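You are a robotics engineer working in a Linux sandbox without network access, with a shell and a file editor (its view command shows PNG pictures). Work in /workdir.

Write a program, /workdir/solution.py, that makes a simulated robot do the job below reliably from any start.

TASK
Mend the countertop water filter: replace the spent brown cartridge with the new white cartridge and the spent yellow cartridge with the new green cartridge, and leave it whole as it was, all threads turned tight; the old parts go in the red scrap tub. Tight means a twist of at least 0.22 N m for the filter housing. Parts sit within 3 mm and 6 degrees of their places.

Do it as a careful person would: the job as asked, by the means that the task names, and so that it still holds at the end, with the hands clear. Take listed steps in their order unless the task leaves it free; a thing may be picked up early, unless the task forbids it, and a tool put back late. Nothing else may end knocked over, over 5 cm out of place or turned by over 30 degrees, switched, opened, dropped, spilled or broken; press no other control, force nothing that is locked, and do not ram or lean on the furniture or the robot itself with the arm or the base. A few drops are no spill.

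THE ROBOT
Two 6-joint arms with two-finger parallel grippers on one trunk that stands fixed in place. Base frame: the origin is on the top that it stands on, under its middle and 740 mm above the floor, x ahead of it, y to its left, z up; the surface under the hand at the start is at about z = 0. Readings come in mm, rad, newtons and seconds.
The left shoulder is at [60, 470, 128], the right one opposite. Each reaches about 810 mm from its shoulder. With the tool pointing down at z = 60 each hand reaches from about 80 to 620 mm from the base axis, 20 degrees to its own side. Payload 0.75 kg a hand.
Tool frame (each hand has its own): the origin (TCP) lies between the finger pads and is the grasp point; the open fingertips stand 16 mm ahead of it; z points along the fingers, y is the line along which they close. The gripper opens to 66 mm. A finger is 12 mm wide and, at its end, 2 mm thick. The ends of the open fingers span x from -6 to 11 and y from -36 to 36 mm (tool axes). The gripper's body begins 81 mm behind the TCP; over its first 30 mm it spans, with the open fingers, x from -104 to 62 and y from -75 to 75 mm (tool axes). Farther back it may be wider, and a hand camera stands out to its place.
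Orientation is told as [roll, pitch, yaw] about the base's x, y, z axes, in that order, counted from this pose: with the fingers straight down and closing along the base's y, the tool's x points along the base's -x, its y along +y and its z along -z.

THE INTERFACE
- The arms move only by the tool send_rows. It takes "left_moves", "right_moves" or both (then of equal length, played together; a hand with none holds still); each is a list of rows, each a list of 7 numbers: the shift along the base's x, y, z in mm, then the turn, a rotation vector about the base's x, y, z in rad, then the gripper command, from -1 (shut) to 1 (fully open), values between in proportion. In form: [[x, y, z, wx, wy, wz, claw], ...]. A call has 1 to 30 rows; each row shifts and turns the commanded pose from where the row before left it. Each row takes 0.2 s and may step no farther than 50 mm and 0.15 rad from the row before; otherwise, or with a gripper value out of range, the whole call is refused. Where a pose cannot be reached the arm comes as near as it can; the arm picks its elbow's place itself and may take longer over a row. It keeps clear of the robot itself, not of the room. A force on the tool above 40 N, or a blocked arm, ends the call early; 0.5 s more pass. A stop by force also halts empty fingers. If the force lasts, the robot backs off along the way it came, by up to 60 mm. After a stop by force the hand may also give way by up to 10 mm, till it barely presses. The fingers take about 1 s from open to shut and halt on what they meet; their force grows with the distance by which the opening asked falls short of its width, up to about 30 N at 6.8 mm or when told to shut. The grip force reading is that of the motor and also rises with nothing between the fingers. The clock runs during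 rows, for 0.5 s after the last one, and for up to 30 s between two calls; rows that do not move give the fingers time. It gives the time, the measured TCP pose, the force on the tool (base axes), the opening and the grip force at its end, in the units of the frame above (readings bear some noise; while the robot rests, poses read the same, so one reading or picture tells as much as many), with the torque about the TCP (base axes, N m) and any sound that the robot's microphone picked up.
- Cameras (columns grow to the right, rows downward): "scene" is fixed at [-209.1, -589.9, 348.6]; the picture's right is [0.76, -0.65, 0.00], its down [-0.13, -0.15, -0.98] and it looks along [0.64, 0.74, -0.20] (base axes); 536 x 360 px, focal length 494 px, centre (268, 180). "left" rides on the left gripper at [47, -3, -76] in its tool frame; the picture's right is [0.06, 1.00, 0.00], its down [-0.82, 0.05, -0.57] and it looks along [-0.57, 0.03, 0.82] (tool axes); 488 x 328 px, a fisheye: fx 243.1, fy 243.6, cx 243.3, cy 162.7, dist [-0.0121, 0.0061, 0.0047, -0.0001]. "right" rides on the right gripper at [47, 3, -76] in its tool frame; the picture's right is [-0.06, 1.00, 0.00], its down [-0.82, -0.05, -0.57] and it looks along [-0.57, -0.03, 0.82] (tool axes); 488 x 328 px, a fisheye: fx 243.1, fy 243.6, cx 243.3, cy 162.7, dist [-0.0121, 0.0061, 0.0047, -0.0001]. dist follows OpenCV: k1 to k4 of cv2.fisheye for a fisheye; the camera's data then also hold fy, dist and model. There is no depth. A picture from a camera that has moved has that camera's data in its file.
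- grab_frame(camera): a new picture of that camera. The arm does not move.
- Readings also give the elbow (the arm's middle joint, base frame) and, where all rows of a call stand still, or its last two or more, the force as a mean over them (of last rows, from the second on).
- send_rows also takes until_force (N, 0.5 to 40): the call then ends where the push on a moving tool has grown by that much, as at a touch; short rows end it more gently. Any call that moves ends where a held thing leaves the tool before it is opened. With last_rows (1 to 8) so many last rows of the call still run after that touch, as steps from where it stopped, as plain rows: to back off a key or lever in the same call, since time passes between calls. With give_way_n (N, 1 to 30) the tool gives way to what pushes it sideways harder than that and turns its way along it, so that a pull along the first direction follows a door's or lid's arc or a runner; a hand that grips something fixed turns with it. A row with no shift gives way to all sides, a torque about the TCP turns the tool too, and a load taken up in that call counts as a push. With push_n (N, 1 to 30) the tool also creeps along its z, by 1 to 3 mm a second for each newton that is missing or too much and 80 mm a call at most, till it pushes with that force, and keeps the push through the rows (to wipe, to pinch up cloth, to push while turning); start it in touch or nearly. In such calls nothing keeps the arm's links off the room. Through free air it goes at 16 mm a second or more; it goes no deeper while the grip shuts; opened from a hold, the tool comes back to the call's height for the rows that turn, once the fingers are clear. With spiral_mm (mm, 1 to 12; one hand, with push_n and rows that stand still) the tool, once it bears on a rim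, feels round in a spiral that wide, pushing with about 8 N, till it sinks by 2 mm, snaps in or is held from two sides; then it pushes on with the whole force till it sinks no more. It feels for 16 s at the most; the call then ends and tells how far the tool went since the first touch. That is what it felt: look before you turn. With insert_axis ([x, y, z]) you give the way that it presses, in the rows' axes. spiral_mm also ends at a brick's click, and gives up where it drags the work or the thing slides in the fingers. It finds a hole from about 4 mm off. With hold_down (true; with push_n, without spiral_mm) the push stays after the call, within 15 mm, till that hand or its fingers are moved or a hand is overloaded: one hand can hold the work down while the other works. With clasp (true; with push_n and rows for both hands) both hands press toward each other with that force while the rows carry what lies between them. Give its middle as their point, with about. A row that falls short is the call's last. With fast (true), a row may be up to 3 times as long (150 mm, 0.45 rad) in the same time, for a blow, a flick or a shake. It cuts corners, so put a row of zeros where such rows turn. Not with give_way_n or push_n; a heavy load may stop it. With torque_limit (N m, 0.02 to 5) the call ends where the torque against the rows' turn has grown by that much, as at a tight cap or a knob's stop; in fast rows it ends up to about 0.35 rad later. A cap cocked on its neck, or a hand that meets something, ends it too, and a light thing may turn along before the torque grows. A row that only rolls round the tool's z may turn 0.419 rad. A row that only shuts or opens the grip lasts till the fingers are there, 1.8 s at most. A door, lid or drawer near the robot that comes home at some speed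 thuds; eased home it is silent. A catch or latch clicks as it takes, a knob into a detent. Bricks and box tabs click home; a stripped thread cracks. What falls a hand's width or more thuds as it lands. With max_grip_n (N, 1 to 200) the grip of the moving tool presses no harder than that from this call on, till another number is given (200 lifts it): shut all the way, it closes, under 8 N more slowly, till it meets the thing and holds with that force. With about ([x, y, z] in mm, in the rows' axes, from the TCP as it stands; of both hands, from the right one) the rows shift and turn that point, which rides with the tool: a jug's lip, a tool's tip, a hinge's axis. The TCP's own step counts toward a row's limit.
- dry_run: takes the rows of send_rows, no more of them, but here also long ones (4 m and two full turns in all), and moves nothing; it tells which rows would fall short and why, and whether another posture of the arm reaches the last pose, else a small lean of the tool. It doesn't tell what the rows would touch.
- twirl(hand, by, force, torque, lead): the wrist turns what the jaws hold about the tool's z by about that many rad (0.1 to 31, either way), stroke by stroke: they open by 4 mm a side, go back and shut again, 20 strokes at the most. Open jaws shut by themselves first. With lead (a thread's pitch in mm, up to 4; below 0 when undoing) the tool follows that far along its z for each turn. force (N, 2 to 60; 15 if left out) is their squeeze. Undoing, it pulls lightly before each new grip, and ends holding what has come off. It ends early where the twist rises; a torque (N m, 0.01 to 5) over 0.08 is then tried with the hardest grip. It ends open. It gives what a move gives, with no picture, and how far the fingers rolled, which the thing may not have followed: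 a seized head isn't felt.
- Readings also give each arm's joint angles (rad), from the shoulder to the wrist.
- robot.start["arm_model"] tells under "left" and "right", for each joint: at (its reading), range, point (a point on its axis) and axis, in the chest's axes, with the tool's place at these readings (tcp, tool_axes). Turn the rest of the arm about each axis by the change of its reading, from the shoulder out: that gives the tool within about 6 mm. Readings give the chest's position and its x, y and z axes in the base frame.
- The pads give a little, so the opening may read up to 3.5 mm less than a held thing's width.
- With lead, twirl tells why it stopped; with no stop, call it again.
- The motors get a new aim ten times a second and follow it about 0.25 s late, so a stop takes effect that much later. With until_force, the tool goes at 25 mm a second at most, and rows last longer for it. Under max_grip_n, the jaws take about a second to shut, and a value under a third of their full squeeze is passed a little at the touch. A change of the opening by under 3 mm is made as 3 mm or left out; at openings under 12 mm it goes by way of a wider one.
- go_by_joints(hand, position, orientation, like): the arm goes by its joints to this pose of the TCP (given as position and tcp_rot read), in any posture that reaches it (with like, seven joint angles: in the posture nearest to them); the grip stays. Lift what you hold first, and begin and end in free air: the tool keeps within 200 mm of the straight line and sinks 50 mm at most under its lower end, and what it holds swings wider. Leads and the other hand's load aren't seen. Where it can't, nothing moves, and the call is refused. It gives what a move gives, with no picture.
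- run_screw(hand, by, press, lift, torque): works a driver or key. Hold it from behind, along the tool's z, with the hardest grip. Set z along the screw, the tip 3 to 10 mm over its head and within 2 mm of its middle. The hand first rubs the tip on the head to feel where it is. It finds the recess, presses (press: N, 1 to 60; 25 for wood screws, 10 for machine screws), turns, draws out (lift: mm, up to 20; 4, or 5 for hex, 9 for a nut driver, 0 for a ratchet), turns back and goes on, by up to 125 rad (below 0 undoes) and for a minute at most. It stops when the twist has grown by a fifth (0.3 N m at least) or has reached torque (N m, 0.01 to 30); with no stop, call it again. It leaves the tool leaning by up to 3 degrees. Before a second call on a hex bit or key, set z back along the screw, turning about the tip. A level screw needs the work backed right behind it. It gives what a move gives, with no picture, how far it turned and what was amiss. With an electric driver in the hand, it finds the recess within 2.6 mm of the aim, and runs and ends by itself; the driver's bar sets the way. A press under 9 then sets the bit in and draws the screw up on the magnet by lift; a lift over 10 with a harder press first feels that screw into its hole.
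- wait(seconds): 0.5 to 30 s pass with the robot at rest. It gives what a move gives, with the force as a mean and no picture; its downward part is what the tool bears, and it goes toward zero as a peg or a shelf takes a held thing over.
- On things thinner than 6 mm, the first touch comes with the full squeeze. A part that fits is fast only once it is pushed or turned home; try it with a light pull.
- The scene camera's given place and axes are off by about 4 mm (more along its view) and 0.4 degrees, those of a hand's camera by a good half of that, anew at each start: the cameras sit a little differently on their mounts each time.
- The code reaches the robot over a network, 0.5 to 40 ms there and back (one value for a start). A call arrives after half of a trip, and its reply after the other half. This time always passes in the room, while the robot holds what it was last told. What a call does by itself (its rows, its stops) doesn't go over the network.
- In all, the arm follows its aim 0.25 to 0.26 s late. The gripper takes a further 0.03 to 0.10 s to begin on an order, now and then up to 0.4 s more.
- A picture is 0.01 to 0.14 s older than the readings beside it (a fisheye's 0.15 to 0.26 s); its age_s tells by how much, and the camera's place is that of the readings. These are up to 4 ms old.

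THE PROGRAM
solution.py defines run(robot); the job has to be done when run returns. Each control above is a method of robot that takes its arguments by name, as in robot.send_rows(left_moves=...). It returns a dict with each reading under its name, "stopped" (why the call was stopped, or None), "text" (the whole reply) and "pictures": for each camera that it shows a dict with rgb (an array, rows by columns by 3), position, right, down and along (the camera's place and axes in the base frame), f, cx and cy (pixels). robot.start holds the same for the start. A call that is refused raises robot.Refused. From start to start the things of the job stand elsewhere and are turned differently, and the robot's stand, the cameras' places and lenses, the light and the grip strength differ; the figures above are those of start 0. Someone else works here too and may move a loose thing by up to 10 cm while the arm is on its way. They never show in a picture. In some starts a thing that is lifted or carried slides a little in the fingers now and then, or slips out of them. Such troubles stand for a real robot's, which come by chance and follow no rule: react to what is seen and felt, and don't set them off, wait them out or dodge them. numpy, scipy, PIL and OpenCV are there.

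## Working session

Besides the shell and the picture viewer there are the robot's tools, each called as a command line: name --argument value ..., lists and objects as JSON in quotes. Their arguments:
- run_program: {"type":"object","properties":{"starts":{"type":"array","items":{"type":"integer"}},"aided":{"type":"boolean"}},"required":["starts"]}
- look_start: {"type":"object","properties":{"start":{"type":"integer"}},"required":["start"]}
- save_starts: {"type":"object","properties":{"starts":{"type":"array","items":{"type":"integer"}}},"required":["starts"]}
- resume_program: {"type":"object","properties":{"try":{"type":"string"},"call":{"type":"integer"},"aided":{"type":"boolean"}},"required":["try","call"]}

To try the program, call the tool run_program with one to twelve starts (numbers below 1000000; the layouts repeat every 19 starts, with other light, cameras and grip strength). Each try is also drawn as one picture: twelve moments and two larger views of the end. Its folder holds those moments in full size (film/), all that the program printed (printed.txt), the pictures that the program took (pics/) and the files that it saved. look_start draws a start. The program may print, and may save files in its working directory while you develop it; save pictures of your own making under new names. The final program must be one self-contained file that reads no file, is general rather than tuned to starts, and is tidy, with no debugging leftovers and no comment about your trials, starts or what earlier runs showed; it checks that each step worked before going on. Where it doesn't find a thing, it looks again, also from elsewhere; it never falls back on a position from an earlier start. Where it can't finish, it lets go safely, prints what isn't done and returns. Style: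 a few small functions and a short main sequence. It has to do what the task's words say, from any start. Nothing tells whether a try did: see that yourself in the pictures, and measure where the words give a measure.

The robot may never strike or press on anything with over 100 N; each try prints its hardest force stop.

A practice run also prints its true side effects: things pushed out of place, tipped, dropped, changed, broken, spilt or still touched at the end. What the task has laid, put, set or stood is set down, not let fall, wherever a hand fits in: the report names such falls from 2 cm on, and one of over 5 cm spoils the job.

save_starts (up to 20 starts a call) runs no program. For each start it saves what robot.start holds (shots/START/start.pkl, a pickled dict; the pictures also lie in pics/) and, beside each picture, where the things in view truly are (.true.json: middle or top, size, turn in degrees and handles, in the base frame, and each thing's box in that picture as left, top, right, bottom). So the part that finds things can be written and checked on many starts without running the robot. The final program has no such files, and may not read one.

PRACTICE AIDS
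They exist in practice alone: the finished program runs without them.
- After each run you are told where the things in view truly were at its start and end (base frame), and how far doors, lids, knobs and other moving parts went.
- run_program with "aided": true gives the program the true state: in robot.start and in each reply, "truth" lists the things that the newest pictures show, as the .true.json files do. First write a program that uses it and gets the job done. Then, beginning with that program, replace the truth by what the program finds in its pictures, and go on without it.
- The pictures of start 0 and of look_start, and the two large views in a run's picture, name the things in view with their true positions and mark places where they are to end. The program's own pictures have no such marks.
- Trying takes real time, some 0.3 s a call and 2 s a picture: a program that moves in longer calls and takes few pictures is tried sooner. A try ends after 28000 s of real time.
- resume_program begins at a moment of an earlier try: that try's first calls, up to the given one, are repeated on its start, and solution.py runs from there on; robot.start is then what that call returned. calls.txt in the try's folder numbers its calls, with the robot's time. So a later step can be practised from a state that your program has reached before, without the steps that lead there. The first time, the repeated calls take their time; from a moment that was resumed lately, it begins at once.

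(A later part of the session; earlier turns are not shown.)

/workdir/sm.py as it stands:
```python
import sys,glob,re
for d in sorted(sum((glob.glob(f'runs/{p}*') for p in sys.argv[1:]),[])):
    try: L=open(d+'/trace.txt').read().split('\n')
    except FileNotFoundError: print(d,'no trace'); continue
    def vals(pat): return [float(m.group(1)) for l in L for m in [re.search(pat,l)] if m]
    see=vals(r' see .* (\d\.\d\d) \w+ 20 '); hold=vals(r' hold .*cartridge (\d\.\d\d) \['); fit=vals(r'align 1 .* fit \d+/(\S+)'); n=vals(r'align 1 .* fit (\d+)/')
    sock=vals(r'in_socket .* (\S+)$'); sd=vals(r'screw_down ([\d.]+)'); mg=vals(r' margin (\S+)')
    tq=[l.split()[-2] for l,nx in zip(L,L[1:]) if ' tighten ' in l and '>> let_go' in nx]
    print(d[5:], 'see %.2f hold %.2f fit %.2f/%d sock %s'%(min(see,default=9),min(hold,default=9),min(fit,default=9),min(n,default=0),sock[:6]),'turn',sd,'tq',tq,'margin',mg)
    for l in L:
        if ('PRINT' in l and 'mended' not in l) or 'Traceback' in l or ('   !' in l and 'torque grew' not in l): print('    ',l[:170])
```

run_program --starts '[119,120,121,122,123,124,125,126,127,128,129,130]'

```text
start 119: the program ran to its end; ended at 703 s after 419 calls; force stops 0; side effects: none; picture: runs/043_start119/film.png
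truly, at the start (base frame, mm): red seal middle [300.0, 15.0, 40.0], turned -90.0 degrees; white cartridge middle [161.0, -61.0, 48.0], turned -161.0 degrees; red seal middle [300.0, -70.0, 40.0], turned -90.0 degrees; black cartridge middle [300.0, -70.0, 86.0], turned -90.0 degrees; red seal middle [300.0, -155.0, 40.0], turned -90.0 degrees; green cartridge middle [197.0, -158.0, 48.0], turned -63.0 degrees; filter housing middle [300.0, 15.0, 98.0], turned -90.0 degrees; filter housing middle [300.0, -70.0, 98.0], turned -90.0 degrees; filter housing middle [300.0, -155.0, 98.0], turned -90.0 degrees; filter spout middle [300.0, -265.0, 125.0], turned -90.0 degrees; spent brown cartridge middle [300.0, 15.0, 86.0], turned -90.0 degrees; spent yellow cartridge middle [300.0, -155.0, 86.0], turned -90.0 degrees; red scrap tub top [252.0, 234.0, 4.0], turned -91.0 degrees; seal board middle [440.0, -240.0, 13.0], turned -90.0 degrees; filter base middle [300.0, -91.0, 30.0], turned -90.0 degrees; red scrap tub middle [252.0, 234.0, 20.0], turned -91.0 degrees
truly, at the end (base frame, mm): red seal middle [299.0, 15.0, 40.0], turned -90.0 degrees; white cartridge middle [299.0, 15.0, 86.0], turned 124.0 degrees; red seal middle [300.0, -70.0, 40.0], turned -90.0 degrees; black cartridge middle [300.0, -70.0, 86.0], turned -90.0 degrees; red seal middle [300.0, -155.0, 40.0], turned -90.0 degrees; green cartridge middle [300.0, -154.0, 86.0], turned -18.0 degrees; filter housing middle [299.0, 15.0, 98.0], turned -9.0 degrees; filter housing middle [300.0, -70.0, 98.0], turned -90.0 degrees; filter housing middle [300.0, -155.0, 98.0], turned -86.0 degrees; filter spout middle [300.0, -264.0, 125.0], turned -90.0 degrees; spent brown cartridge middle [279.0, 235.0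, 20.0], turned -2.0 degrees; spent yellow cartridge middle [228.0, 235.0, 21.0], turned 0.0 degrees; red scrap tub top [252.0, 234.0, 4.0], turned -91.0 degrees; red scrap tub middle [252.0, 234.0, 20.0], turned -91.0 degrees; seal board middle [440.0, -240.0, 13.0], turned -90.0 degrees; filter base middle [300.0, -91.0, 30.0], turned -90.0 degrees
The filter is mended.
calls 419 time 703.4 cpu 41

start 120: the program ran to its end; ended at 719 s after 430 calls; force stops 0; side effects: none; picture: runs/043_start120/film.png
truly, at the start (base frame, mm): red seal middle [250.0, 115.0, 40.0], turned -90.0 degrees; white cartridge middle [32.0, 309.0, 48.0], turned 117.0 degrees; red seal middle [250.0, 30.0, 40.0], turned -90.0 degrees; black cartridge middle [250.0, 30.0, 86.0], turned -90.0 degrees; red seal middle [250.0, -55.0, 40.0], turned -90.0 degrees; green cartridge middle [122.0, 221.0, 48.0], turned 103.0 degrees; filter housing middle [250.0, 115.0, 98.0], turned -90.0 degrees; filter housing middle [250.0, 30.0, 98.0], turned -90.0 degrees; filter housing middle [250.0, -55.0, 98.0], turned -90.0 degrees; filter spout middle [250.0, -165.0, 125.0], turned -90.0 degrees; spent brown cartridge middle [250.0, 115.0, 86.0], turned -90.0 degrees; spent yellow cartridge middle [250.0, -55.0, 86.0], turned -90.0 degrees; red scrap tub top [318.0, 311.0, 4.0], turned -72.0 degrees; red scrap tub middle [318.0, 311.0, 20.0], turned -72.0 degrees; seal board middle [390.0, -140.0, 13.0], turned -90.0 degrees; filter base middle [250.0, 9.0, 30.0], turned -90.0 degrees
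truly, at the end (base frame, mm): red seal middle [250.0, 115.0, 40.0], turned -90.0 degrees; white cartridge middle [250.0, 114.0, 86.0], turned 57.0 degrees; red seal middle [250.0, 30.0, 40.0], turned -90.0 degrees; black cartridge middle [250.0, 30.0, 86.0], turned -90.0 degrees; red seal middle [250.0, -55.0, 40.0], turned -90.0 degrees; green cartridge middle [249.0, -55.0, 86.0], turned 73.0 degrees; filter housing middle [250.0, 115.0, 98.0], turned 20.0 degrees; filter housing middle [250.0, 30.0, 98.0], turned -90.0 degrees; filter housing middle [250.0, -55.0, 98.0], turned -107.0 degrees; filter spout middle [250.0, -165.0, 125.0], turned -90.0 degrees; spent brown cartridge middle [347.0, 328.0, 20.0], turned 19.0 degrees; spent yellow cartridge middle [298.0, 314.0, 21.0], turned 21.0 degrees; red scrap tub top [320.0, 313.0, 4.0], turned -73.0 degrees; red scrap tub middle [320.0, 313.0, 20.0], turned -73.0 degrees; seal board middle [390.0, -140.0, 13.0], turned -90.0 degrees
The filter is mended.
calls 430 time 718.6 cpu 40

start 121: the program ran to its end; ended at 756 s after 463 calls; force stops 0; side effects: none; picture: runs/043_start121/film.png
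truly, at the start (base frame, mm): red seal middle [200.0, 15.0, 40.0], turned -90.0 degrees; white cartridge middle [189.0, 258.0, 48.0], turned 174.0 degrees; red seal middle [200.0, -70.0, 40.0], turned -90.0 degrees; black cartridge middle [200.0, -70.0, 86.0], turned -90.0 degrees; red seal middle [200.0, -155.0, 40.0], turned -90.0 degrees; green cartridge middle [94.0, 132.0, 48.0], turned 170.0 degrees; filter housing middle [200.0, 15.0, 98.0], turned -90.0 degrees; filter housing middle [200.0, -70.0, 98.0], turned -90.0 degrees; filter housing middle [200.0, -155.0, 98.0], turned -90.0 degrees; filter spout middle [200.0, -265.0, 125.0], turned -90.0 degrees; spent brown cartridge middle [200.0, 15.0, 86.0], turned -90.0 degrees; spent yellow cartridge middle [200.0, -155.0, 86.0], turned -90.0 degrees; red scrap tub top [303.0, 225.0, 4.0], turned -89.0 degrees; seal board middle [340.0, -240.0, 13.0], turned -90.0 degrees; leaflet middle [504.0, 39.0, 133.0], turned -90.0 degrees; filter base middle [200.0, -91.0, 30.0], turned -90.0 degrees
truly, at the end (base frame, mm): red seal middle [199.0, 13.0, 40.0], turned -90.0 degrees; white cartridge middle [200.0, 13.0, 86.0], turned 174.0 degrees; red seal middle [199.0, -72.0, 40.0], turned -90.0 degrees; black cartridge middle [199.0, -72.0, 86.0], turned -90.0 degrees; red seal middle [199.0, -157.0, 40.0], turned -90.0 degrees; green cartridge middle [199.0, -157.0, 86.0], turned 155.0 degrees; filter housing middle [199.0, 13.0, 98.0], turned 33.0 degrees; filter housing middle [199.0, -72.0, 98.0], turned -90.0 degrees; filter housing middle [199.0, -157.0, 98.0], turned -99.0 degrees; filter spout middle [199.0, -266.0, 125.0], turned -90.0 degrees; spent brown cartridge middle [287.0, 230.0, 20.0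], turned -2.0 degrees; spent yellow cartridge middle [323.0, 217.0, 21.0], turned 180.0 degrees; red scrap tub top [303.0, 225.0, 4.0], turned -89.0 degrees; red scrap tub middle [303.0, 225.0, 20.0], turned -89.0 degrees; seal board middle [340.0, -240.0, 13.0], turned -90.0 degrees; filter base middle [199.0, -93.0, 30.0], turned -90.0 degrees
The filter is mended.
calls 463 time 756.2 cpu 44

start 122: the program ran to its end; ended at 702 s after 407 calls; force stops 0; side effects: none; picture: runs/043_start122/film.png
truly, at the start (base frame, mm): red seal middle [250.0, 115.0, 40.0], turned -90.0 degrees; white cartridge middle [56.0, 112.0, 48.0], turned -65.0 degrees; red seal middle [250.0, 30.0, 40.0], turned -90.0 degrees; black cartridge middle [250.0, 30.0, 86.0], turned -90.0 degrees; red seal middle [250.0, -55.0, 40.0], turned -90.0 degrees; green cartridge middle [130.0, 305.0, 48.0], turned -124.0 degrees; filter housing middle [250.0, 115.0, 98.0], turned -90.0 degrees; filter housing middle [250.0, 30.0, 98.0], turned -90.0 degrees; filter housing middle [250.0, -55.0, 98.0], turned -90.0 degrees; filter spout middle [250.0, -165.0, 125.0], turned -90.0 degrees; spent brown cartridge middle [250.0, 115.0, 86.0], turned -90.0 degrees; spent yellow cartridge middle [250.0, -55.0, 86.0], turned -90.0 degrees; red scrap tub top [281.0, 319.0, 4.0], turned -75.0 degrees; filter base middle [250.0, 9.0, 30.0], turned -90.0 degrees; leaflet middle [489.0, 240.0, 133.0], turned -90.0 degrees; seal board middle [390.0, -140.0, 13.0], turned -90.0 degrees
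truly, at the end (base frame, mm): red seal middle [250.0, 115.0, 40.0], turned -90.0 degrees; white cartridge middle [250.0, 114.0, 86.0], turned -95.0 degrees; red seal middle [250.0, 30.0, 40.0], turned -90.0 degrees; black cartridge middle [250.0, 30.0, 86.0], turned -90.0 degrees; red seal middle [250.0, -55.0, 40.0], turned -90.0 degrees; green cartridge middle [250.0, -56.0, 86.0], turned 86.0 degrees; filter housing middle [250.0, 115.0, 98.0], turned 27.0 degrees; filter housing middle [250.0, 30.0, 98.0], turned -90.0 degrees; filter housing middle [250.0, -55.0, 98.0], turned -102.0 degrees; filter spout middle [250.0, -165.0, 125.0], turned -90.0 degrees; spent brown cartridge middle [264.0, 310.0, 20.0], turned -157.0 degrees; spent yellow cartridge middle [306.0, 325.0, 20.0], turned 16.0 degrees; red scrap tub middle [281.0, 319.0, 20.0], turned -75.0 degrees; leaflet middle [489.0, 240.0, 133.0], turned -90.0 degrees; seal board middle [390.0, -140.0, 13.0], turned -90.0 degrees
The filter is mended.
calls 407 time 702.1 cpu 50

start 123: the program ran to its end; ended at 727 s after 425 calls; force stops 0; side effects: none; picture: runs/043_start123/film.png
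truly, at the start (base frame, mm): red seal middle [300.0, 15.0, 40.0], turned -90.0 degrees; white cartridge middle [117.0, 273.0, 48.0], turned -3.0 degrees; red seal middle [300.0, -70.0, 40.0], turned -90.0 degrees; black cartridge middle [300.0, -70.0, 86.0], turned -90.0 degrees; red seal middle [300.0, -155.0, 40.0], turned -90.0 degrees; green cartridge middle [207.0, 203.0, 48.0], turned 79.0 degrees; filter housing middle [300.0, 15.0, 98.0], turned -90.0 degrees; filter housing middle [300.0, -70.0, 98.0], turned -90.0 degrees; filter housing middle [300.0, -155.0, 98.0], turned -90.0 degrees; filter spout middle [300.0, -265.0, 125.0], turned -90.0 degrees; spent brown cartridge middle [300.0, 15.0, 86.0], turned -90.0 degrees; spent yellow cartridge middle [300.0, -155.0, 86.0], turned -90.0 degrees; red scrap tub top [343.0, 214.0, 4.0], turned -97.0 degrees; filter base middle [300.0, -91.0, 30.0], turned -90.0 degrees; seal board middle [440.0, -240.0, 13.0], turned -90.0 degrees; red scrap tub middle [343.0, 214.0, 20.0], turned -97.0 degrees
truly, at the end (base frame, mm): red seal middle [299.0, 15.0, 40.0], turned -90.0 degrees; white cartridge middle [299.0, 16.0, 86.0], turned -18.0 degrees; red seal middle [299.0, -70.0, 40.0], turned -90.0 degrees; black cartridge middle [299.0, -70.0, 86.0], turned -90.0 degrees; red seal middle [300.0, -155.0, 40.0], turned -90.0 degrees; green cartridge middle [300.0, -155.0, 86.0], turned 94.0 degrees; filter housing middle [299.0, 15.0, 98.0], turned 19.0 degrees; filter housing middle [299.0, -70.0, 98.0], turned -90.0 degrees; filter housing middle [300.0, -155.0, 98.0], turned -116.0 degrees; filter spout middle [300.0, -264.0, 125.0], turned -90.0 degrees; spent brown cartridge middle [323.0, 220.0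, 21.0], turned -11.0 degrees; spent yellow cartridge middle [361.0, 207.0, 21.0], turned 173.0 degrees; red scrap tub middle [343.0, 214.0, 20.0], turned -97.0 degrees; seal board middle [440.0, -240.0, 13.0], turned -90.0 degrees; filter base middle [299.0, -91.0, 30.0], turned -90.0 degrees
The filter is mended.
calls 425 time 727.1 cpu 53

start 124: the program ran to its end; ended at 703 s after 429 calls; force stops 0; side effects: none; picture: runs/043_start124/film.png
truly, at the start (base frame, mm): red seal middle [300.0, 15.0, 40.0], turned -90.0 degrees; white cartridge middle [79.0, 61.0, 48.0], turned 50.0 degrees; red seal middle [300.0, -70.0, 40.0], turned -90.0 degrees; black cartridge middle [300.0, -70.0, 86.0], turned -90.0 degrees; red seal middle [300.0, -155.0, 40.0], turned -90.0 degrees; green cartridge middle [136.0, 136.0, 48.0], turned -40.0 degrees; filter housing middle [300.0, 15.0, 98.0], turned -90.0 degrees; filter housing middle [300.0, -70.0, 98.0], turned -90.0 degrees; filter housing middle [300.0, -155.0, 98.0], turned -90.0 degrees; filter spout middle [300.0, -264.0, 125.0], turned -90.0 degrees; spent brown cartridge middle [300.0, 15.0, 86.0], turned -90.0 degrees; spent yellow cartridge middle [300.0, -155.0, 86.0], turned -90.0 degrees; red scrap tub top [307.0, 211.0, 4.0], turned -85.0 degrees; seal board middle [440.0, -240.0, 13.0], turned -90.0 degrees; red scrap tub middle [307.0, 211.0, 20.0], turned -85.0 degrees; filter base middle [300.0, -91.0, 30.0], turned -90.0 degrees
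truly, at the end (base frame, mm): red seal middle [300.0, 15.0, 40.0], turned -90.0 degrees; white cartridge middle [299.0, 15.0, 86.0], turned 20.0 degrees; red seal middle [300.0, -70.0, 40.0], turned -90.0 degrees; black cartridge middle [300.0, -70.0, 86.0], turned -90.0 degrees; red seal middle [300.0, -155.0, 40.0], turned -90.0 degrees; green cartridge middle [300.0, -155.0, 86.0], turned -24.0 degrees; filter housing middle [300.0, 15.0, 98.0], turned 27.0 degrees; filter housing middle [300.0, -70.0, 98.0], turned -90.0 degrees; filter housing middle [300.0, -155.0, 98.0], turned -87.0 degrees; filter spout middle [300.0, -264.0, 125.0], turned -90.0 degrees; spent brown cartridge middle [323.0, 220.0, 20.0], turned -2.0 degrees; spent yellow cartridge middle [285.0, 207.0, 21.0], turned 7.0 degrees; red scrap tub top [307.0, 211.0, 4.0], turned -85.0 degrees; red scrap tub middle [307.0, 211.0, 20.0], turned -85.0 degrees; seal board middle [440.0, -240.0, 13.0], turned -90.0 degrees; filter base middle [300.0, -91.0, 30.0], turned -90.0 degrees
The filter is mended.
calls 429 time 702.8 cpu 38

start 125: the program ran to its end; ended at 734 s after 421 calls; force stops 0; side effects: none; picture: runs/043_start125/film.png
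truly, at the start (base frame, mm): red seal middle [300.0, 15.0, 40.0], turned -90.0 degrees; white cartridge middle [55.0, 131.0, 48.0], turned 120.0 degrees; red seal middle [300.0, -70.0, 40.0], turned -90.0 degrees; black cartridge middle [300.0, -70.0, 86.0], turned -90.0 degrees; red seal middle [300.0, -155.0, 40.0], turned -90.0 degrees; green cartridge middle [202.0, 193.0, 48.0], turned 34.0 degrees; filter housing middle [300.0, 15.0, 98.0], turned -90.0 degrees; filter housing middle [300.0, -70.0, 98.0], turned -90.0 degrees; filter housing middle [300.0, -155.0, 98.0], turned -90.0 degrees; filter spout middle [300.0, -265.0, 125.0], turned -90.0 degrees; spent brown cartridge middle [300.0, 15.0, 86.0], turned -90.0 degrees; spent yellow cartridge middle [300.0, -155.0, 86.0], turned -90.0 degrees; red scrap tub top [328.0, 207.0, 4.0], turned -84.0 degrees; filter base middle [300.0, -91.0, 30.0], turned -90.0 degrees; seal board middle [440.0, -240.0, 13.0], turned -90.0 degrees; red scrap tub middle [328.0, 207.0, 20.0], turned -84.0 degrees
truly, at the end (base frame, mm): red seal middle [300.0, 15.0, 40.0], turned -90.0 degrees; white cartridge middle [300.0, 15.0, 86.0], turned 134.0 degrees; red seal middle [300.0, -70.0, 40.0], turned -90.0 degrees; black cartridge middle [300.0, -70.0, 86.0], turned -90.0 degrees; red seal middle [300.0, -155.0, 40.0], turned -90.0 degrees; green cartridge middle [300.0, -155.0, 86.0], turned 34.0 degrees; filter housing middle [300.0, 15.0, 98.0], turned 26.0 degrees; filter housing middle [300.0, -70.0, 98.0], turned -90.0 degrees; filter housing middle [300.0, -155.0, 98.0], turned -88.0 degrees; filter spout middle [300.0, -265.0, 125.0], turned -90.0 degrees; spent brown cartridge middle [362.0, 209.0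, 21.0], turned -178.0 degrees; spent yellow cartridge middle [303.0, 207.0, 21.0], turned 5.0 degrees; red scrap tub top [325.0, 207.0, 4.0], turned -83.0 degrees; red scrap tub middle [325.0, 207.0, 20.0], turned -83.0 degrees; seal board middle [440.0, -240.0, 13.0], turned -90.0 degrees; filter base middle [300.0, -91.0, 30.0], turned -90.0 degrees
The filter is mended.
calls 421 time 733.5 cpu 56

start 126: the program ran to its end; ended at 694 s after 406 calls; force stops 0; side effects: none; picture: runs/043_start126/film.png
truly, at the start (base frame, mm): red seal middle [200.0, 15.0, 40.0], turned -90.0 degrees; white cartridge middle [67.0, 223.0, 48.0], turned -97.0 degrees; red seal middle [200.0, -70.0, 40.0], turned -90.0 degrees; black cartridge middle [200.0, -70.0, 86.0], turned -90.0 degrees; red seal middle [200.0, -155.0, 40.0], turned -90.0 degrees; green cartridge middle [78.0, 43.0, 48.0], turned 63.0 degrees; filter housing middle [200.0, 15.0, 98.0], turned -90.0 degrees; filter housing middle [200.0, -70.0, 98.0], turned -90.0 degrees; filter housing middle [200.0, -155.0, 98.0], turned -90.0 degrees; filter spout middle [200.0, -264.0, 125.0], turned -90.0 degrees; spent brown cartridge middle [200.0, 15.0, 86.0], turned -90.0 degrees; spent yellow cartridge middle [200.0, -155.0, 86.0], turned -90.0 degrees; red scrap tub top [195.0, 235.0, 4.0], turned -75.0 degrees; leaflet middle [495.0, 2.0, 133.0], turned -90.0 degrees; seal board middle [340.0, -240.0, 13.0], turned -90.0 degrees; filter base middle [200.0, -91.0, 30.0], turned -90.0 degrees
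truly, at the end (base frame, mm): red seal middle [200.0, 15.0, 40.0], turned -90.0 degrees; white cartridge middle [200.0, 15.0, 86.0], turned -112.0 degrees; red seal middle [200.0, -70.0, 40.0], turned -90.0 degrees; black cartridge middle [200.0, -70.0, 86.0], turned -90.0 degrees; red seal middle [200.0, -155.0, 40.0], turned -90.0 degrees; green cartridge middle [199.0, -156.0, 86.0], turned 49.0 degrees; filter housing middle [200.0, 15.0, 98.0], turned 49.0 degrees; filter housing middle [200.0, -70.0, 98.0], turned -90.0 degrees; filter housing middle [200.0, -155.0, 98.0], turned -105.0 degrees; filter spout middle [200.0, -265.0, 125.0], turned -90.0 degrees; spent brown cartridge middle [219.0, 253.0, 21.0], turned -164.0 degrees; spent yellow cartridge middle [181.0, 232.0, 21.0], turned -164.0 degrees; red scrap tub top [195.0, 235.0, 4.0], turned -75.0 degrees; seal board middle [340.0, -240.0, 13.0], turned -90.0 degrees; red scrap tub middle [195.0, 235.0, 20.0], turned -75.0 degrees; filter base middle [200.0, -91.0, 30.0], turned -90.0 degrees
The filter is mended.
calls 406 time 694.5 cpu 45

start 127: the program ran to its end; ended at 747 s after 448 calls; force stops 0; side effects: none; picture: runs/043_start127/film.png
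truly, at the start (base frame, mm): red seal middle [200.0, 15.0, 40.0], turned -90.0 degrees; white cartridge middle [47.0, -85.0, 48.0], turned -126.0 degrees; red seal middle [200.0, -70.0, 40.0], turned -90.0 degrees; black cartridge middle [200.0, -70.0, 86.0], turned -90.0 degrees; red seal middle [200.0, -155.0, 40.0], turned -90.0 degrees; green cartridge middle [97.0, 135.0, 48.0], turned -121.0 degrees; filter housing middle [200.0, 15.0, 98.0], turned -90.0 degrees; filter housing middle [200.0, -70.0, 98.0], turned -90.0 degrees; filter housing middle [200.0, -155.0, 98.0], turned -90.0 degrees; filter spout middle [200.0, -265.0, 125.0], turned -90.0 degrees; spent brown cartridge middle [200.0, 15.0, 86.0], turned -90.0 degrees; spent yellow cartridge middle [200.0, -155.0, 86.0], turned -90.0 degrees; red scrap tub top [280.0, 198.0, 4.0], turned -101.0 degrees; leaflet middle [517.0, 63.0, 133.0], turned -90.0 degrees; filter base middle [200.0, -91.0, 30.0], turned -90.0 degrees; seal board middle [340.0, -240.0, 13.0], turned -90.0 degrees
truly, at the end (base frame, mm): red seal middle [200.0, 15.0, 40.0], turned -90.0 degrees; white cartridge middle [199.0, 15.0, 86.0], turned -156.0 degrees; red seal middle [200.0, -70.0, 40.0], turned -90.0 degrees; black cartridge middle [200.0, -70.0, 86.0], turned -90.0 degrees; red seal middle [200.0, -155.0, 40.0], turned -90.0 degrees; green cartridge middle [199.0, -155.0, 86.0], turned -135.0 degrees; filter housing middle [200.0, 15.0, 98.0], turned 34.0 degrees; filter housing middle [200.0, -70.0, 98.0], turned -90.0 degrees; filter housing middle [200.0, -155.0, 98.0], turned -102.0 degrees; filter spout middle [200.0, -264.0, 125.0], turned -90.0 degrees; spent brown cartridge middle [258.0, 207.0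, 20.0], turned -15.0 degrees; spent yellow cartridge middle [295.0, 186.0, 21.0], turned -12.0 degrees; red scrap tub top [280.0, 199.0, 4.0], turned -100.0 degrees; seal board middle [340.0, -240.0, 13.0], turned -90.0 degrees; red scrap tub middle [280.0, 199.0, 20.0], turned -100.0 degrees; filter base middle [200.0, -91.0, 30.0], turned -90.0 degrees
The filter is mended.
calls 448 time 746.8 cpu 58

start 128: the program ran to its end; ended at 682 s after 410 calls; force stops 0; side effects: none; picture: runs/043_start128/film.png
truly, at the start (base frame, mm): red seal middle [300.0, 15.0, 40.0], turned -90.0 degrees; white cartridge middle [143.0, 331.0, 48.0], turned 129.0 degrees; red seal middle [300.0, -70.0, 40.0], turned -90.0 degrees; black cartridge middle [300.0, -70.0, 86.0], turned -90.0 degrees; red seal middle [300.0, -155.0, 40.0], turned -90.0 degrees; green cartridge middle [142.0, -101.0, 48.0], turned 103.0 degrees; filter housing middle [300.0, 15.0, 98.0], turned -90.0 degrees; filter housing middle [300.0, -70.0, 98.0], turned -90.0 degrees; filter housing middle [300.0, -155.0, 98.0], turned -90.0 degrees; filter spout middle [300.0, -264.0, 125.0], turned -90.0 degrees; spent brown cartridge middle [300.0, 15.0, 86.0], turned -90.0 degrees; spent yellow cartridge middle [300.0, -155.0, 86.0], turned -90.0 degrees; red scrap tub top [370.0, 204.0, 4.0], turned -108.0 degrees; filter base middle [300.0, -91.0, 30.0], turned -90.0 degrees; red scrap tub middle [370.0, 204.0, 20.0], turned -108.0 degrees; seal board middle [440.0, -240.0, 13.0], turned -90.0 degrees
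truly, at the end (base frame, mm): red seal middle [300.0, 14.0, 40.0], turned -90.0 degrees; white cartridge middle [300.0, 15.0, 86.0], turned 159.0 degrees; red seal middle [300.0, -71.0, 40.0], turned -90.0 degrees; black cartridge middle [300.0, -71.0, 86.0], turned -90.0 degrees; red seal middle [300.0, -156.0, 40.0], turned -90.0 degrees; green cartridge middle [300.0, -156.0, 86.0], turned -177.0 degrees; filter housing middle [300.0, 14.0, 98.0], turned 42.0 degrees; filter housing middle [300.0, -71.0, 98.0], turned -90.0 degrees; filter housing middle [300.0, -156.0, 98.0], turned -84.0 degrees; filter spout middle [299.0, -265.0, 125.0], turned -90.0 degrees; spent brown cartridge middle [332.0, 205.0, 21.0], turned -19.0 degrees; spent yellow cartridge middle [381.0, 193.0, 21.0], turned -19.0 degrees; red scrap tub top [366.0, 203.0, 4.0], turned -110.0 degrees; red scrap tub middle [366.0, 203.0, 20.0], turned -110.0 degrees; seal board middle [440.0, -240.0, 13.0], turned -90.0 degrees; filter base middle [300.0, -92.0, 30.0], turned -90.0 degrees
The filter is mended.
calls 410 time 682.3 cpu 39

start 129: the program ran to its end; ended at 722 s after 427 calls; force stops 0; side effects: none; picture: runs/043_start129/film.png
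truly, at the start (base frame, mm): red seal middle [300.0, 15.0, 40.0], turned -90.0 degrees; white cartridge middle [199.0, 36.0, 48.0], turned 21.0 degrees; red seal middle [300.0, -70.0, 40.0], turned -90.0 degrees; black cartridge middle [300.0, -70.0, 86.0], turned -90.0 degrees; red seal middle [300.0, -155.0, 40.0], turned -90.0 degrees; green cartridge middle [192.0, -100.0, 48.0], turned -179.0 degrees; filter housing middle [300.0, 15.0, 98.0], turned -90.0 degrees; filter housing middle [300.0, -70.0, 98.0], turned -90.0 degrees; filter housing middle [300.0, -155.0, 98.0], turned -90.0 degrees; filter spout middle [300.0, -265.0, 125.0], turned -90.0 degrees; spent brown cartridge middle [300.0, 15.0, 86.0], turned -90.0 degrees; spent yellow cartridge middle [300.0, -155.0, 86.0], turned -90.0 degrees; red scrap tub top [305.0, 191.0, 4.0], turned 12.0 degrees; filter base middle [300.0, -91.0, 30.0], turned -90.0 degrees; red scrap tub middle [305.0, 191.0, 20.0], turned 12.0 degrees; seal board middle [440.0, -240.0, 13.0], turned -90.0 degrees
truly, at the end (base frame, mm): red seal middle [297.0, 16.0, 40.0], turned -89.0 degrees; white cartridge middle [298.0, 16.0, 86.0], turned -8.0 degrees; red seal middle [298.0, -69.0, 40.0], turned -89.0 degrees; black cartridge middle [298.0, -69.0, 86.0], turned -90.0 degrees; red seal middle [299.0, -154.0, 40.0], turned -90.0 degrees; green cartridge middle [299.0, -153.0, 86.0], turned -105.0 degrees; filter housing middle [297.0, 16.0, 98.0], turned 35.0 degrees; filter housing middle [298.0, -69.0, 98.0], turned -89.0 degrees; filter housing middle [299.0, -154.0, 98.0], turned -86.0 degrees; filter spout middle [300.0, -263.0, 125.0], turned -89.0 degrees; spent brown cartridge middle [292.0, 224.0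, 21.0], turned -80.0 degrees; spent yellow cartridge middle [310.0, 172.0, 20.0], turned 100.0 degrees; red scrap tub top [304.0, 192.0, 4.0], turned 11.0 degrees; red scrap tub middle [304.0, 192.0, 20.0], turned 11.0 degrees; seal board middle [440.0, -240.0, 13.0], turned -90.0 degrees; filter base middle [298.0, -90.0, 30.0], turned -89.0 degrees
Mishap: the filter isn't where it was
The filter is mended.
calls 427 time 721.7 cpu 39

start 130: the program ran to its end; ended at 714 s after 425 calls; force stops 0; side effects: none; picture: runs/043_start130/film.png
truly, at the start (base frame, mm): red seal middle [200.0, 65.0, 40.0], turned -90.0 degrees; white cartridge middle [-20.0, 189.0, 48.0], turned 129.0 degrees; red seal middle [200.0, -20.0, 40.0], turned -90.0 degrees; black cartridge middle [200.0, -20.0, 86.0], turned -90.0 degrees; red seal middle [200.0, -105.0, 40.0], turned -90.0 degrees; green cartridge middle [305.0, 65.0, 48.0], turned 40.0 degrees; filter housing middle [200.0, 65.0, 98.0], turned -90.0 degrees; filter housing middle [200.0, -20.0, 98.0], turned -90.0 degrees; filter housing middle [200.0, -105.0, 98.0], turned -90.0 degrees; filter spout middle [200.0, -215.0, 125.0], turned -90.0 degrees; spent brown cartridge middle [200.0, 65.0, 86.0], turned -90.0 degrees; spent yellow cartridge middle [200.0, -105.0, 86.0], turned -90.0 degrees; red scrap tub top [254.0, 285.0, 4.0], turned -80.0 degrees; leaflet middle [498.0, 83.0, 133.0], turned -92.0 degrees; seal board middle [340.0, -190.0, 13.0], turned -90.0 degrees; filter base middle [200.0, -41.0, 30.0], turned -90.0 degrees
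truly, at the end (base frame, mm): red seal middle [200.0, 65.0, 40.0], turned -90.0 degrees; white cartridge middle [200.0, 64.0, 86.0], turned 128.0 degrees; red seal middle [200.0, -20.0, 40.0], turned -90.0 degrees; black cartridge middle [200.0, -20.0, 86.0], turned -90.0 degrees; red seal middle [200.0, -105.0, 40.0], turned -90.0 degrees; green cartridge middle [200.0, -105.0, 86.0], turned 145.0 degrees; filter housing middle [200.0, 65.0, 98.0], turned 33.0 degrees; filter housing middle [200.0, -20.0, 98.0], turned -90.0 degrees; filter housing middle [200.0, -105.0, 98.0], turned -102.0 degrees; filter spout middle [200.0, -214.0, 125.0], turned -90.0 degrees; spent brown cartridge middle [233.0, 278.0, 20.0], turned 8.0 degrees; spent yellow cartridge middle [278.0, 288.0, 21.0], turned 8.0 degrees; red scrap tub middle [257.0, 287.0, 20.0], turned -82.0 degrees; seal board middle [340.0, -190.0, 13.0], turned -90.0 degrees
The filter is mended.
calls 425 time 713.7 cpu 51
```

```bash
cd /workdir && python3 sm.py 043 | cut -c1-200; grep -c "on_thread False" runs/043*/trace.txt | grep -v ":0"; grep -n -B6 -A3 "Mishap" runs/043_start129/trace.txt | cut -c1-190
```

```text
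043_start119 see 0.60 hold 0.66 fit 0.82/84 sock [0.72, 0.81] turn [20.08, 17.97] tq ['0.76', '0.66'] margin []
043_start120 see 0.61 hold 0.61 fit 0.85/37 sock [0.76, 0.81] turn [17.98, 18.02] tq ['0.88', '0.97'] margin []
043_start121 see 0.56 hold 0.60 fit 0.81/77 sock [0.78, 0.79] turn [18.15, 18.07] tq ['0.8', '0.86'] margin []
043_start122 see 0.62 hold 0.61 fit 0.85/68 sock [0.67, 0.81] turn [18.1, 17.97] tq ['0.85', '1.14'] margin []
043_start123 see 0.58 hold 0.64 fit 0.89/39 sock [0.7, 0.81] turn [18.09, 18.08] tq ['0.64', '0.85'] margin []
043_start124 see 0.66 hold 0.67 fit 0.81/34 sock [0.74, 0.81] turn [17.99, 18.03] tq ['0.63', '0.88'] margin []
043_start125 see 0.61 hold 0.63 fit 0.81/57 sock [0.73, 0.8] turn [18.03, 18.0] tq ['0.71', '0.77'] margin []
043_start126 see 0.56 hold 0.66 fit 0.74/75 sock [0.76, 0.8] turn [18.11, 18.0] tq ['0.91', '0.79'] margin [-5.0, -3.0]
043_start127 see 0.62 hold 0.63 fit 0.80/79 sock [0.69, 0.81] turn [18.26, 17.97] tq ['1.07', '0.84'] margin []
043_start128 see 0.57 hold 0.33 fit 0.87/75 sock [0.76, 0.78] turn [18.18, 17.92] tq ['0.81', '0.79'] margin []
043_start129 see 0.63 hold 0.66 fit 0.41/37 sock [0.78, 0.81] turn [19.27, 18.03] tq ['1.04', '0.58'] margin []
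     [347 t=581] PRINT Mishap: the filter isn't where it was
043_start130 see 0.61 hold 0.60 fit 0.87/73 sock [0.74, 0.8] turn [18.07, 18.07] tq ['0.7', '0.81'] margin []
runs/043_start119/trace.txt:2
runs/043_start129/trace.txt:2
362-[344 t=578]     hold green cartridge 0.83 [-2.3  0.  79.9] 0.9 gap 30.6 
363-[345 t=580]        roll r 1 p [ 292.1 -105.1  279.7] tip z 199.8  F [2.8, 3.5, 3.8] T [-0.12, 0.01, -0.15] j6 -2.60 gap 30.6 True
364-[347 t=581]     hold green cartridge 0.87 [-1.9  0.4 79.6] 0.8 gap 30.6 
365-[347 t=581]     slab blue 0.35
366-[347 t=581]     align 6 True filter [299.4 -65.5] 0.7 fit 340/0.94
367-[347 t=581]     align 6 True filter [299.4 -64.7] 0.8 fit 680/0.92
368:[347 t=581] PRINT Mishap: the filter isn't where it was
369-[347 t=581] >> recover 
370-[348 t=583]        line r 1 p [ 292.5 -104.4  279.7] tip z 200.1 miss [0. 0. 0.] 0.0 F [3.3, 5.1, 5.0] T [-0.08, 0.1, -0.13] j6 -2.61 gap 30.6 
371-[348 t=583] >> insert right green cartridge yellow
```

View /workdir/runs/043_start129/film.png

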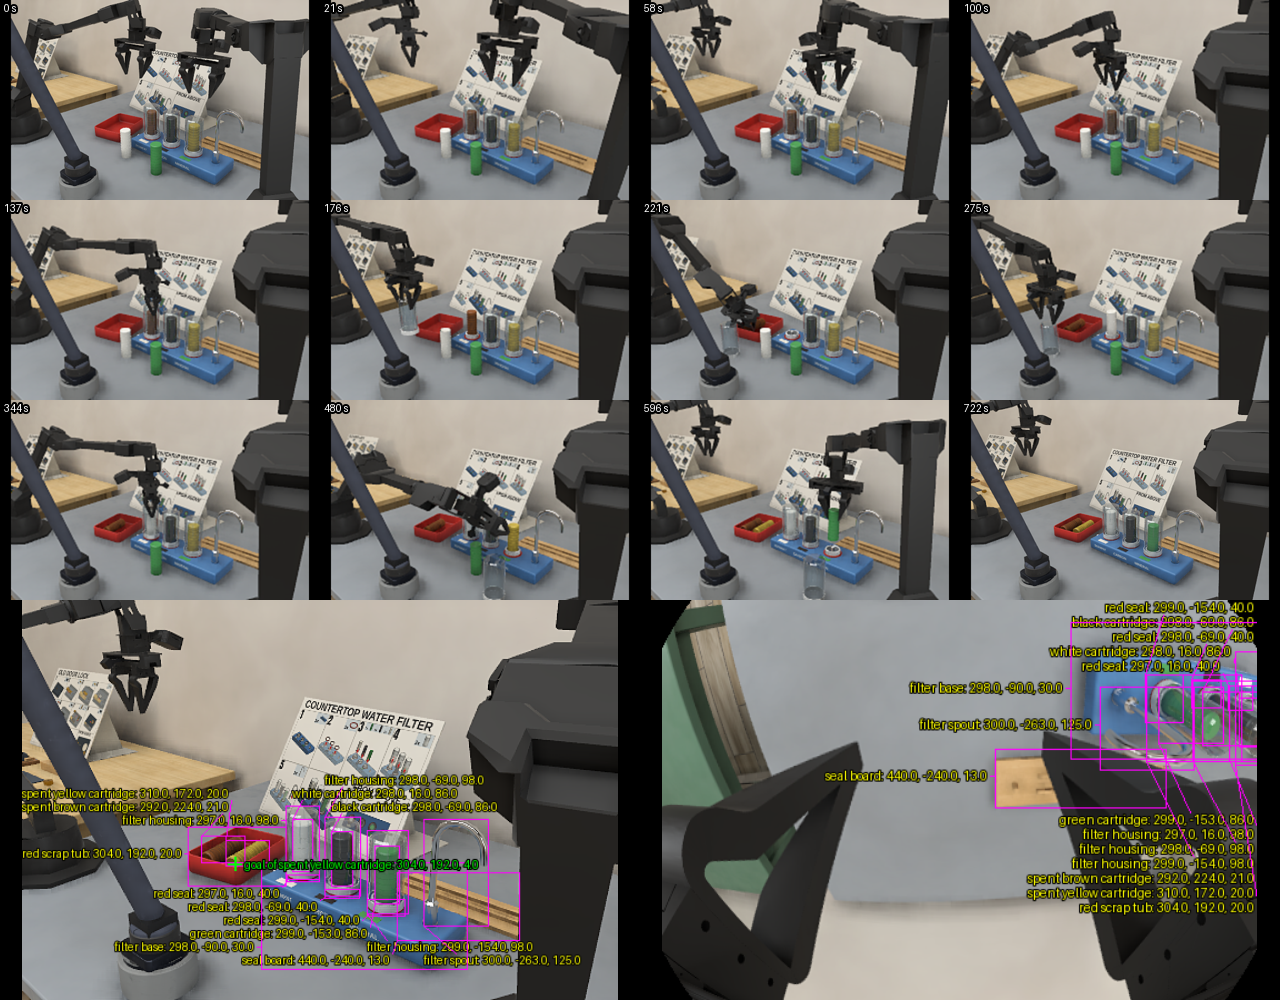

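```bash
cd /workdir && for s in 119 129; do echo == $s; awk '/on_thread False/{f=1} f&&/(on_thread|roll|screw_down|tighten|let_go|grip )/{print} f&&/open_housing/{exit}' runs/043_start$s/trace.txt | grep -v "roll .*j6 -2.[0-9]* gap 5[23].. True $" | cut -c1-150 | head -42; done; echo; grep tighten runs/043_start129/trace.txt | tail -9
```

```text
== 119
[194 t=301]     on_thread False [303.1   7.9  56. ] -0.15 
[197 t=305]        roll l 1 p [304.4  11.4 150.1] tip z 55.6  F [-1.2, 7.5, 1.4] T [0.02, -0.08, -0.17] j6 1.65 gap 52.4 True
[197 t=305]     on_thread False [308.    8.2  55.6] -0.17 
[197 t=305] >> let_go left
[199 t=307]        grip l 1 p [304.9  10.5 150.4] tip z 150.4  F [4.0, -8.1, -0.3] T [0.13, 0.0, 0.01] j6 1.66 gap 66.0 
[210 t=324]        roll l 1 p [303.7  12.5 144.1] tip z 144.1  F [5.5, -11.6, 0.5] T [0.08, 0.08, -0.15] j6 2.84 gap 66.0 True
[211 t=326]        grip l 1 p [303.8  12.3 144.1] tip z 144.1  F [0.6, 0.1, 0.5] T [-0.25, -0.04, -0.14] j6 2.85 gap 52.5 
[212 t=331]        roll l 1 p [304.   11.8 142.2] tip z 142.2  F [3.8, -6.4, -0.1] T [-0.07, 0.3, 0.21] j6 -2.84 gap 52.5 True
[213 t=332]        grip l 1 p [304.3  12.4 142.2] tip z 142.2  F [2.6, -6.5, -1.6] T [-0.13, 0.0, 0.13] j6 -2.85 gap 66.0 
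[214 t=336]        roll l 1 p [304.7  12.6 142.6] tip z 142.6  F [1.8, -2.0, -1.8] T [-0.05, 0.06, -0.11] j6 2.84 gap 66.0 True
[215 t=337]        grip l 1 p [304.   12.2 142.6] tip z 142.6  F [0.9, -2.2, 0.5] T [-0.03, 0.16, -0.16] j6 2.85 gap 53.0 
[216 t=342]        roll l 1 p [304.   11.8 140.1] tip z 140.1  F [1.1, -2.8, 0.1] T [-0.3, 0.37, 0.15] j6 -2.84 gap 53.0 True
[217 t=343]        grip l 1 p [304.5  12.1 141.1] tip z 141.1  F [1.9, -3.2, -0.2] T [-0.06, 0.04, 0.12] j6 -2.85 gap 66.0 
[218 t=347]        roll l 1 p [304.5  12.1 139.6] tip z 139.6  F [4.4, -7.8, 0.9] T [0.0, -0.06, -0.11] j6 2.84 gap 66.0 True
[219 t=348]        grip l 1 p [303.5  12.  139.6] tip z 139.6  F [2.7, -4.1, -0.9] T [0.02, 0.2, -0.18] j6 2.85 gap 52.4 
[220 t=353]        roll l 1 p [303.4  12.  137.5] tip z 137.5  F [3.4, -6.5, -0.7] T [-0.22, 0.44, 0.14] j6 -2.84 gap 52.4 True
[221 t=354]        grip l 1 p [303.9  12.3 137.5] tip z 137.5  F [3.2, -7.3, 0.9] T [0.06, 0.12, 0.14] j6 -2.85 gap 66.0 
[222 t=358]        roll l 1 p [304.5  13.  138.5] tip z 138.5  F [-0.1, 0.2, -2.2] T [-0.12, 0.01, -0.15] j6 2.85 gap 66.0 True
[223 t=360]        grip l 1 p [303.6  13.  137.8] tip z 137.8  F [-4.0, 9.0, -3.3] T [-0.26, 0.1, -0.16] j6 2.85 gap 53.0 
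[224 t=361]        roll l 1 p [303.7  12.8 137.5] tip z 137.5  F [3.4, -4.5, 0.1] T [0.39, 0.6, 0.2] j6 2.07 gap 53.0 True
[225 t=368]        roll l 1 p [304.1  11.8 136.9] tip z 136.9  F [0.0, 3.8, 0.2] T [-0.18, 0.08, -0.62] j6 -0.17 gap 53.0 False
[225 t=368]     screw_down 20.08
[226 t=368]        roll l 1 p [304.1  11.8 136.9] tip z 136.9  F [-1.5, 2.4, 0.1] T [-0.17, 0.07, 0.22] j6 -0.17 gap 53.0 True
[226 t=368]     tighten -0.003 0.22 53.0
[227 t=369]        roll l 1 p [304.1  11.8 136.9] tip z 136.9  F [-3.6, 2.5, -0.4] T [-0.13, 0.13, 0.76] j6 -0.18 gap 53.0 True
[227 t=369]     tighten 0.015 0.76 53.0
[227 t=369] >> let_go left
[229 t=371]        grip l 1 p [303.7  11.6 136.9] tip z 136.9  F [-0.7, 3.1, -1.7] T [-0.11, -0.02, -0.13] j6 -0.17 gap 66.0 
== 129
[199 t=307]     on_thread False [306.1  16.4  55.6] -0.17 
[202 t=311]        roll l 1 p [306.3  20.3 149.8] tip z 54.6  F [3.1, 1.6, 14.9] T [0.67, 0.11, -0.26] j6 1.56 gap 52.4 True
[202 t=311]     on_thread False [309.1  16.3  54.6] -0.26 
[202 t=311] >> let_go left
[204 t=313]        grip l 1 p [306.6  21.9 149.7] tip z 149.7  F [-4.2, 8.3, -5.2] T [-0.12, -0.09, -0.03] j6 1.56 gap 66.0 
[213 t=329]        roll l 1 p [299.4  20.4 144.1] tip z 144.1  F [2.9, -4.6, 0.8] T [0.03, 0.14, -0.09] j6 2.84 gap 66.0 True
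[214 t=330]        grip l 1 p [300.2  20.9 144.1] tip z 144.1  F [-2.7, 6.3, -0.4] T [-0.23, -0.17, -0.08] j6 2.85 gap 53.0 
[215 t=334]        roll l 1 p [296.5  20.7 141.6] tip z 141.6  F [0.0, 0.3, 2.4] T [-0.33, 0.04, 0.16] j6 -2.83 gap 53.0 True
[216 t=335]        grip l 1 p [297.8  18.2 141.5] tip z 141.5  F [5.0, -9.0, 2.7] T [0.1, 0.09, 0.08] j6 -2.84 gap 66.0 
[217 t=339]        roll l 1 p [297.9  19.  141.7] tip z 141.7  F [1.2, -2.4, -0.1] T [-0.06, -0.06, -0.09] j6 2.85 gap 66.0 True
[218 t=341]        grip l 1 p [298.8  19.5 141.7] tip z 141.7  F [-0.9, 0.6, -0.3] T [-0.14, -0.34, 0.0] j6 2.85 gap 53.0 
[219 t=344]        roll l 1 p [298.8  19.4 139. ] tip z 139.0  F [0.9, -1.3, 0.2] T [-0.28, 0.37, 0.1] j6 -2.84 gap 52.7 True
[220 t=346]        grip l 1 p [298.7  20.9 139. ] tip z 139.0  F [-4.4, 9.7, -4.1] T [-0.12, 0.0, 0.05] j6 -2.85 gap 66.0 
[221 t=349]        roll l 1 p [298.7  20.9 139. ] tip z 139.0  F [-4.3, 6.7, -3.5] T [0.01, 0.05, -0.09] j6 2.85 gap 66.0 True
[222 t=351]        grip l 1 p [299.3  20.7 139. ] tip z 139.0  F [-1.7, 3.1, 0.7] T [-0.06, -0.08, -0.05] j6 2.85 gap 53.0 
[223 t=355]        roll l 1 p [297.5  19.7 137. ] tip z 137.0  F [1.6, -5.9, 0.7] T [-0.46, 0.18, 0.11] j6 -2.83 gap 53.0 True
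[224 t=356]        grip l 1 p [297.8  20.3 137. ] tip z 137.0  F [-4.1, 7.0, -3.6] T [-0.08, -0.12, 0.09] j6 -2.84 gap 66.0 
[225 t=360]        roll l 1 p [297.9  20.2 137.3] tip z 137.3  F [-2.1, 2.9, -3.2] T [-0.11, -0.11, -0.08] j6 2.84 gap 66.0 True
[226 t=362]        grip l 1 p [298.9  20.5 137. ] tip z 137.0  F [4.8, -7.2, 2.5] T [0.14, 0.11, -0.03] j6 2.85 gap 53.0 
[227 t=363]        roll l 1 p [300.3  20.1 137. ] tip z 137.0  F [-2.4, 4.8, -1.1] T [-0.17, -0.27, 0.17] j6 2.07 gap 53.0 True
[228 t=368]        roll l 1 p [300.8  18.  135.4] tip z 135.4  F [2.7, -1.4, 1.1] T [0.04, 0.05, -0.54] j6 0.64 gap 52.7 False
[228 t=368]     screw_down 19.27
[229 t=368]        roll l 1 p [300.8  18.  135.4] tip z 135.4  F [-0.9, 0.4, -0.4] T [0.07, -0.14, 0.27] j6 0.64 gap 52.7 True
[229 t=368]     tighten -0.001 0.27 52.7
[230 t=369]        roll l 1 p [300.5  17.8 135.4] tip z 135.4  F [-2.0, -2.1, -0.3] T [0.36, -0.13, 1.04] j6 0.63 gap 52.7 True
[230 t=369]     tighten 0.012 1.04 52.7
[230 t=369] >> let_go left
[232 t=371]        grip l 1 p [300.7  17.5 135.4] tip z 135.4  F [0.7, -0.5, -0.7] T [0.11, -0.01, -0.12] j6 0.64 gap 66.0 

[229 t=368]     tighten -0.001 0.27 52.7
[230 t=369]     tighten 0.012 1.04 52.7
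[415 t=703]     tighten 0.000 0.3 53.0
[416 t=704]     tighten 0.014 0.75 53.0
[417 t=705]     tighten 0.035 0.73 53.0
[418 t=706]     tighten 0.028 0.58 53.0
```

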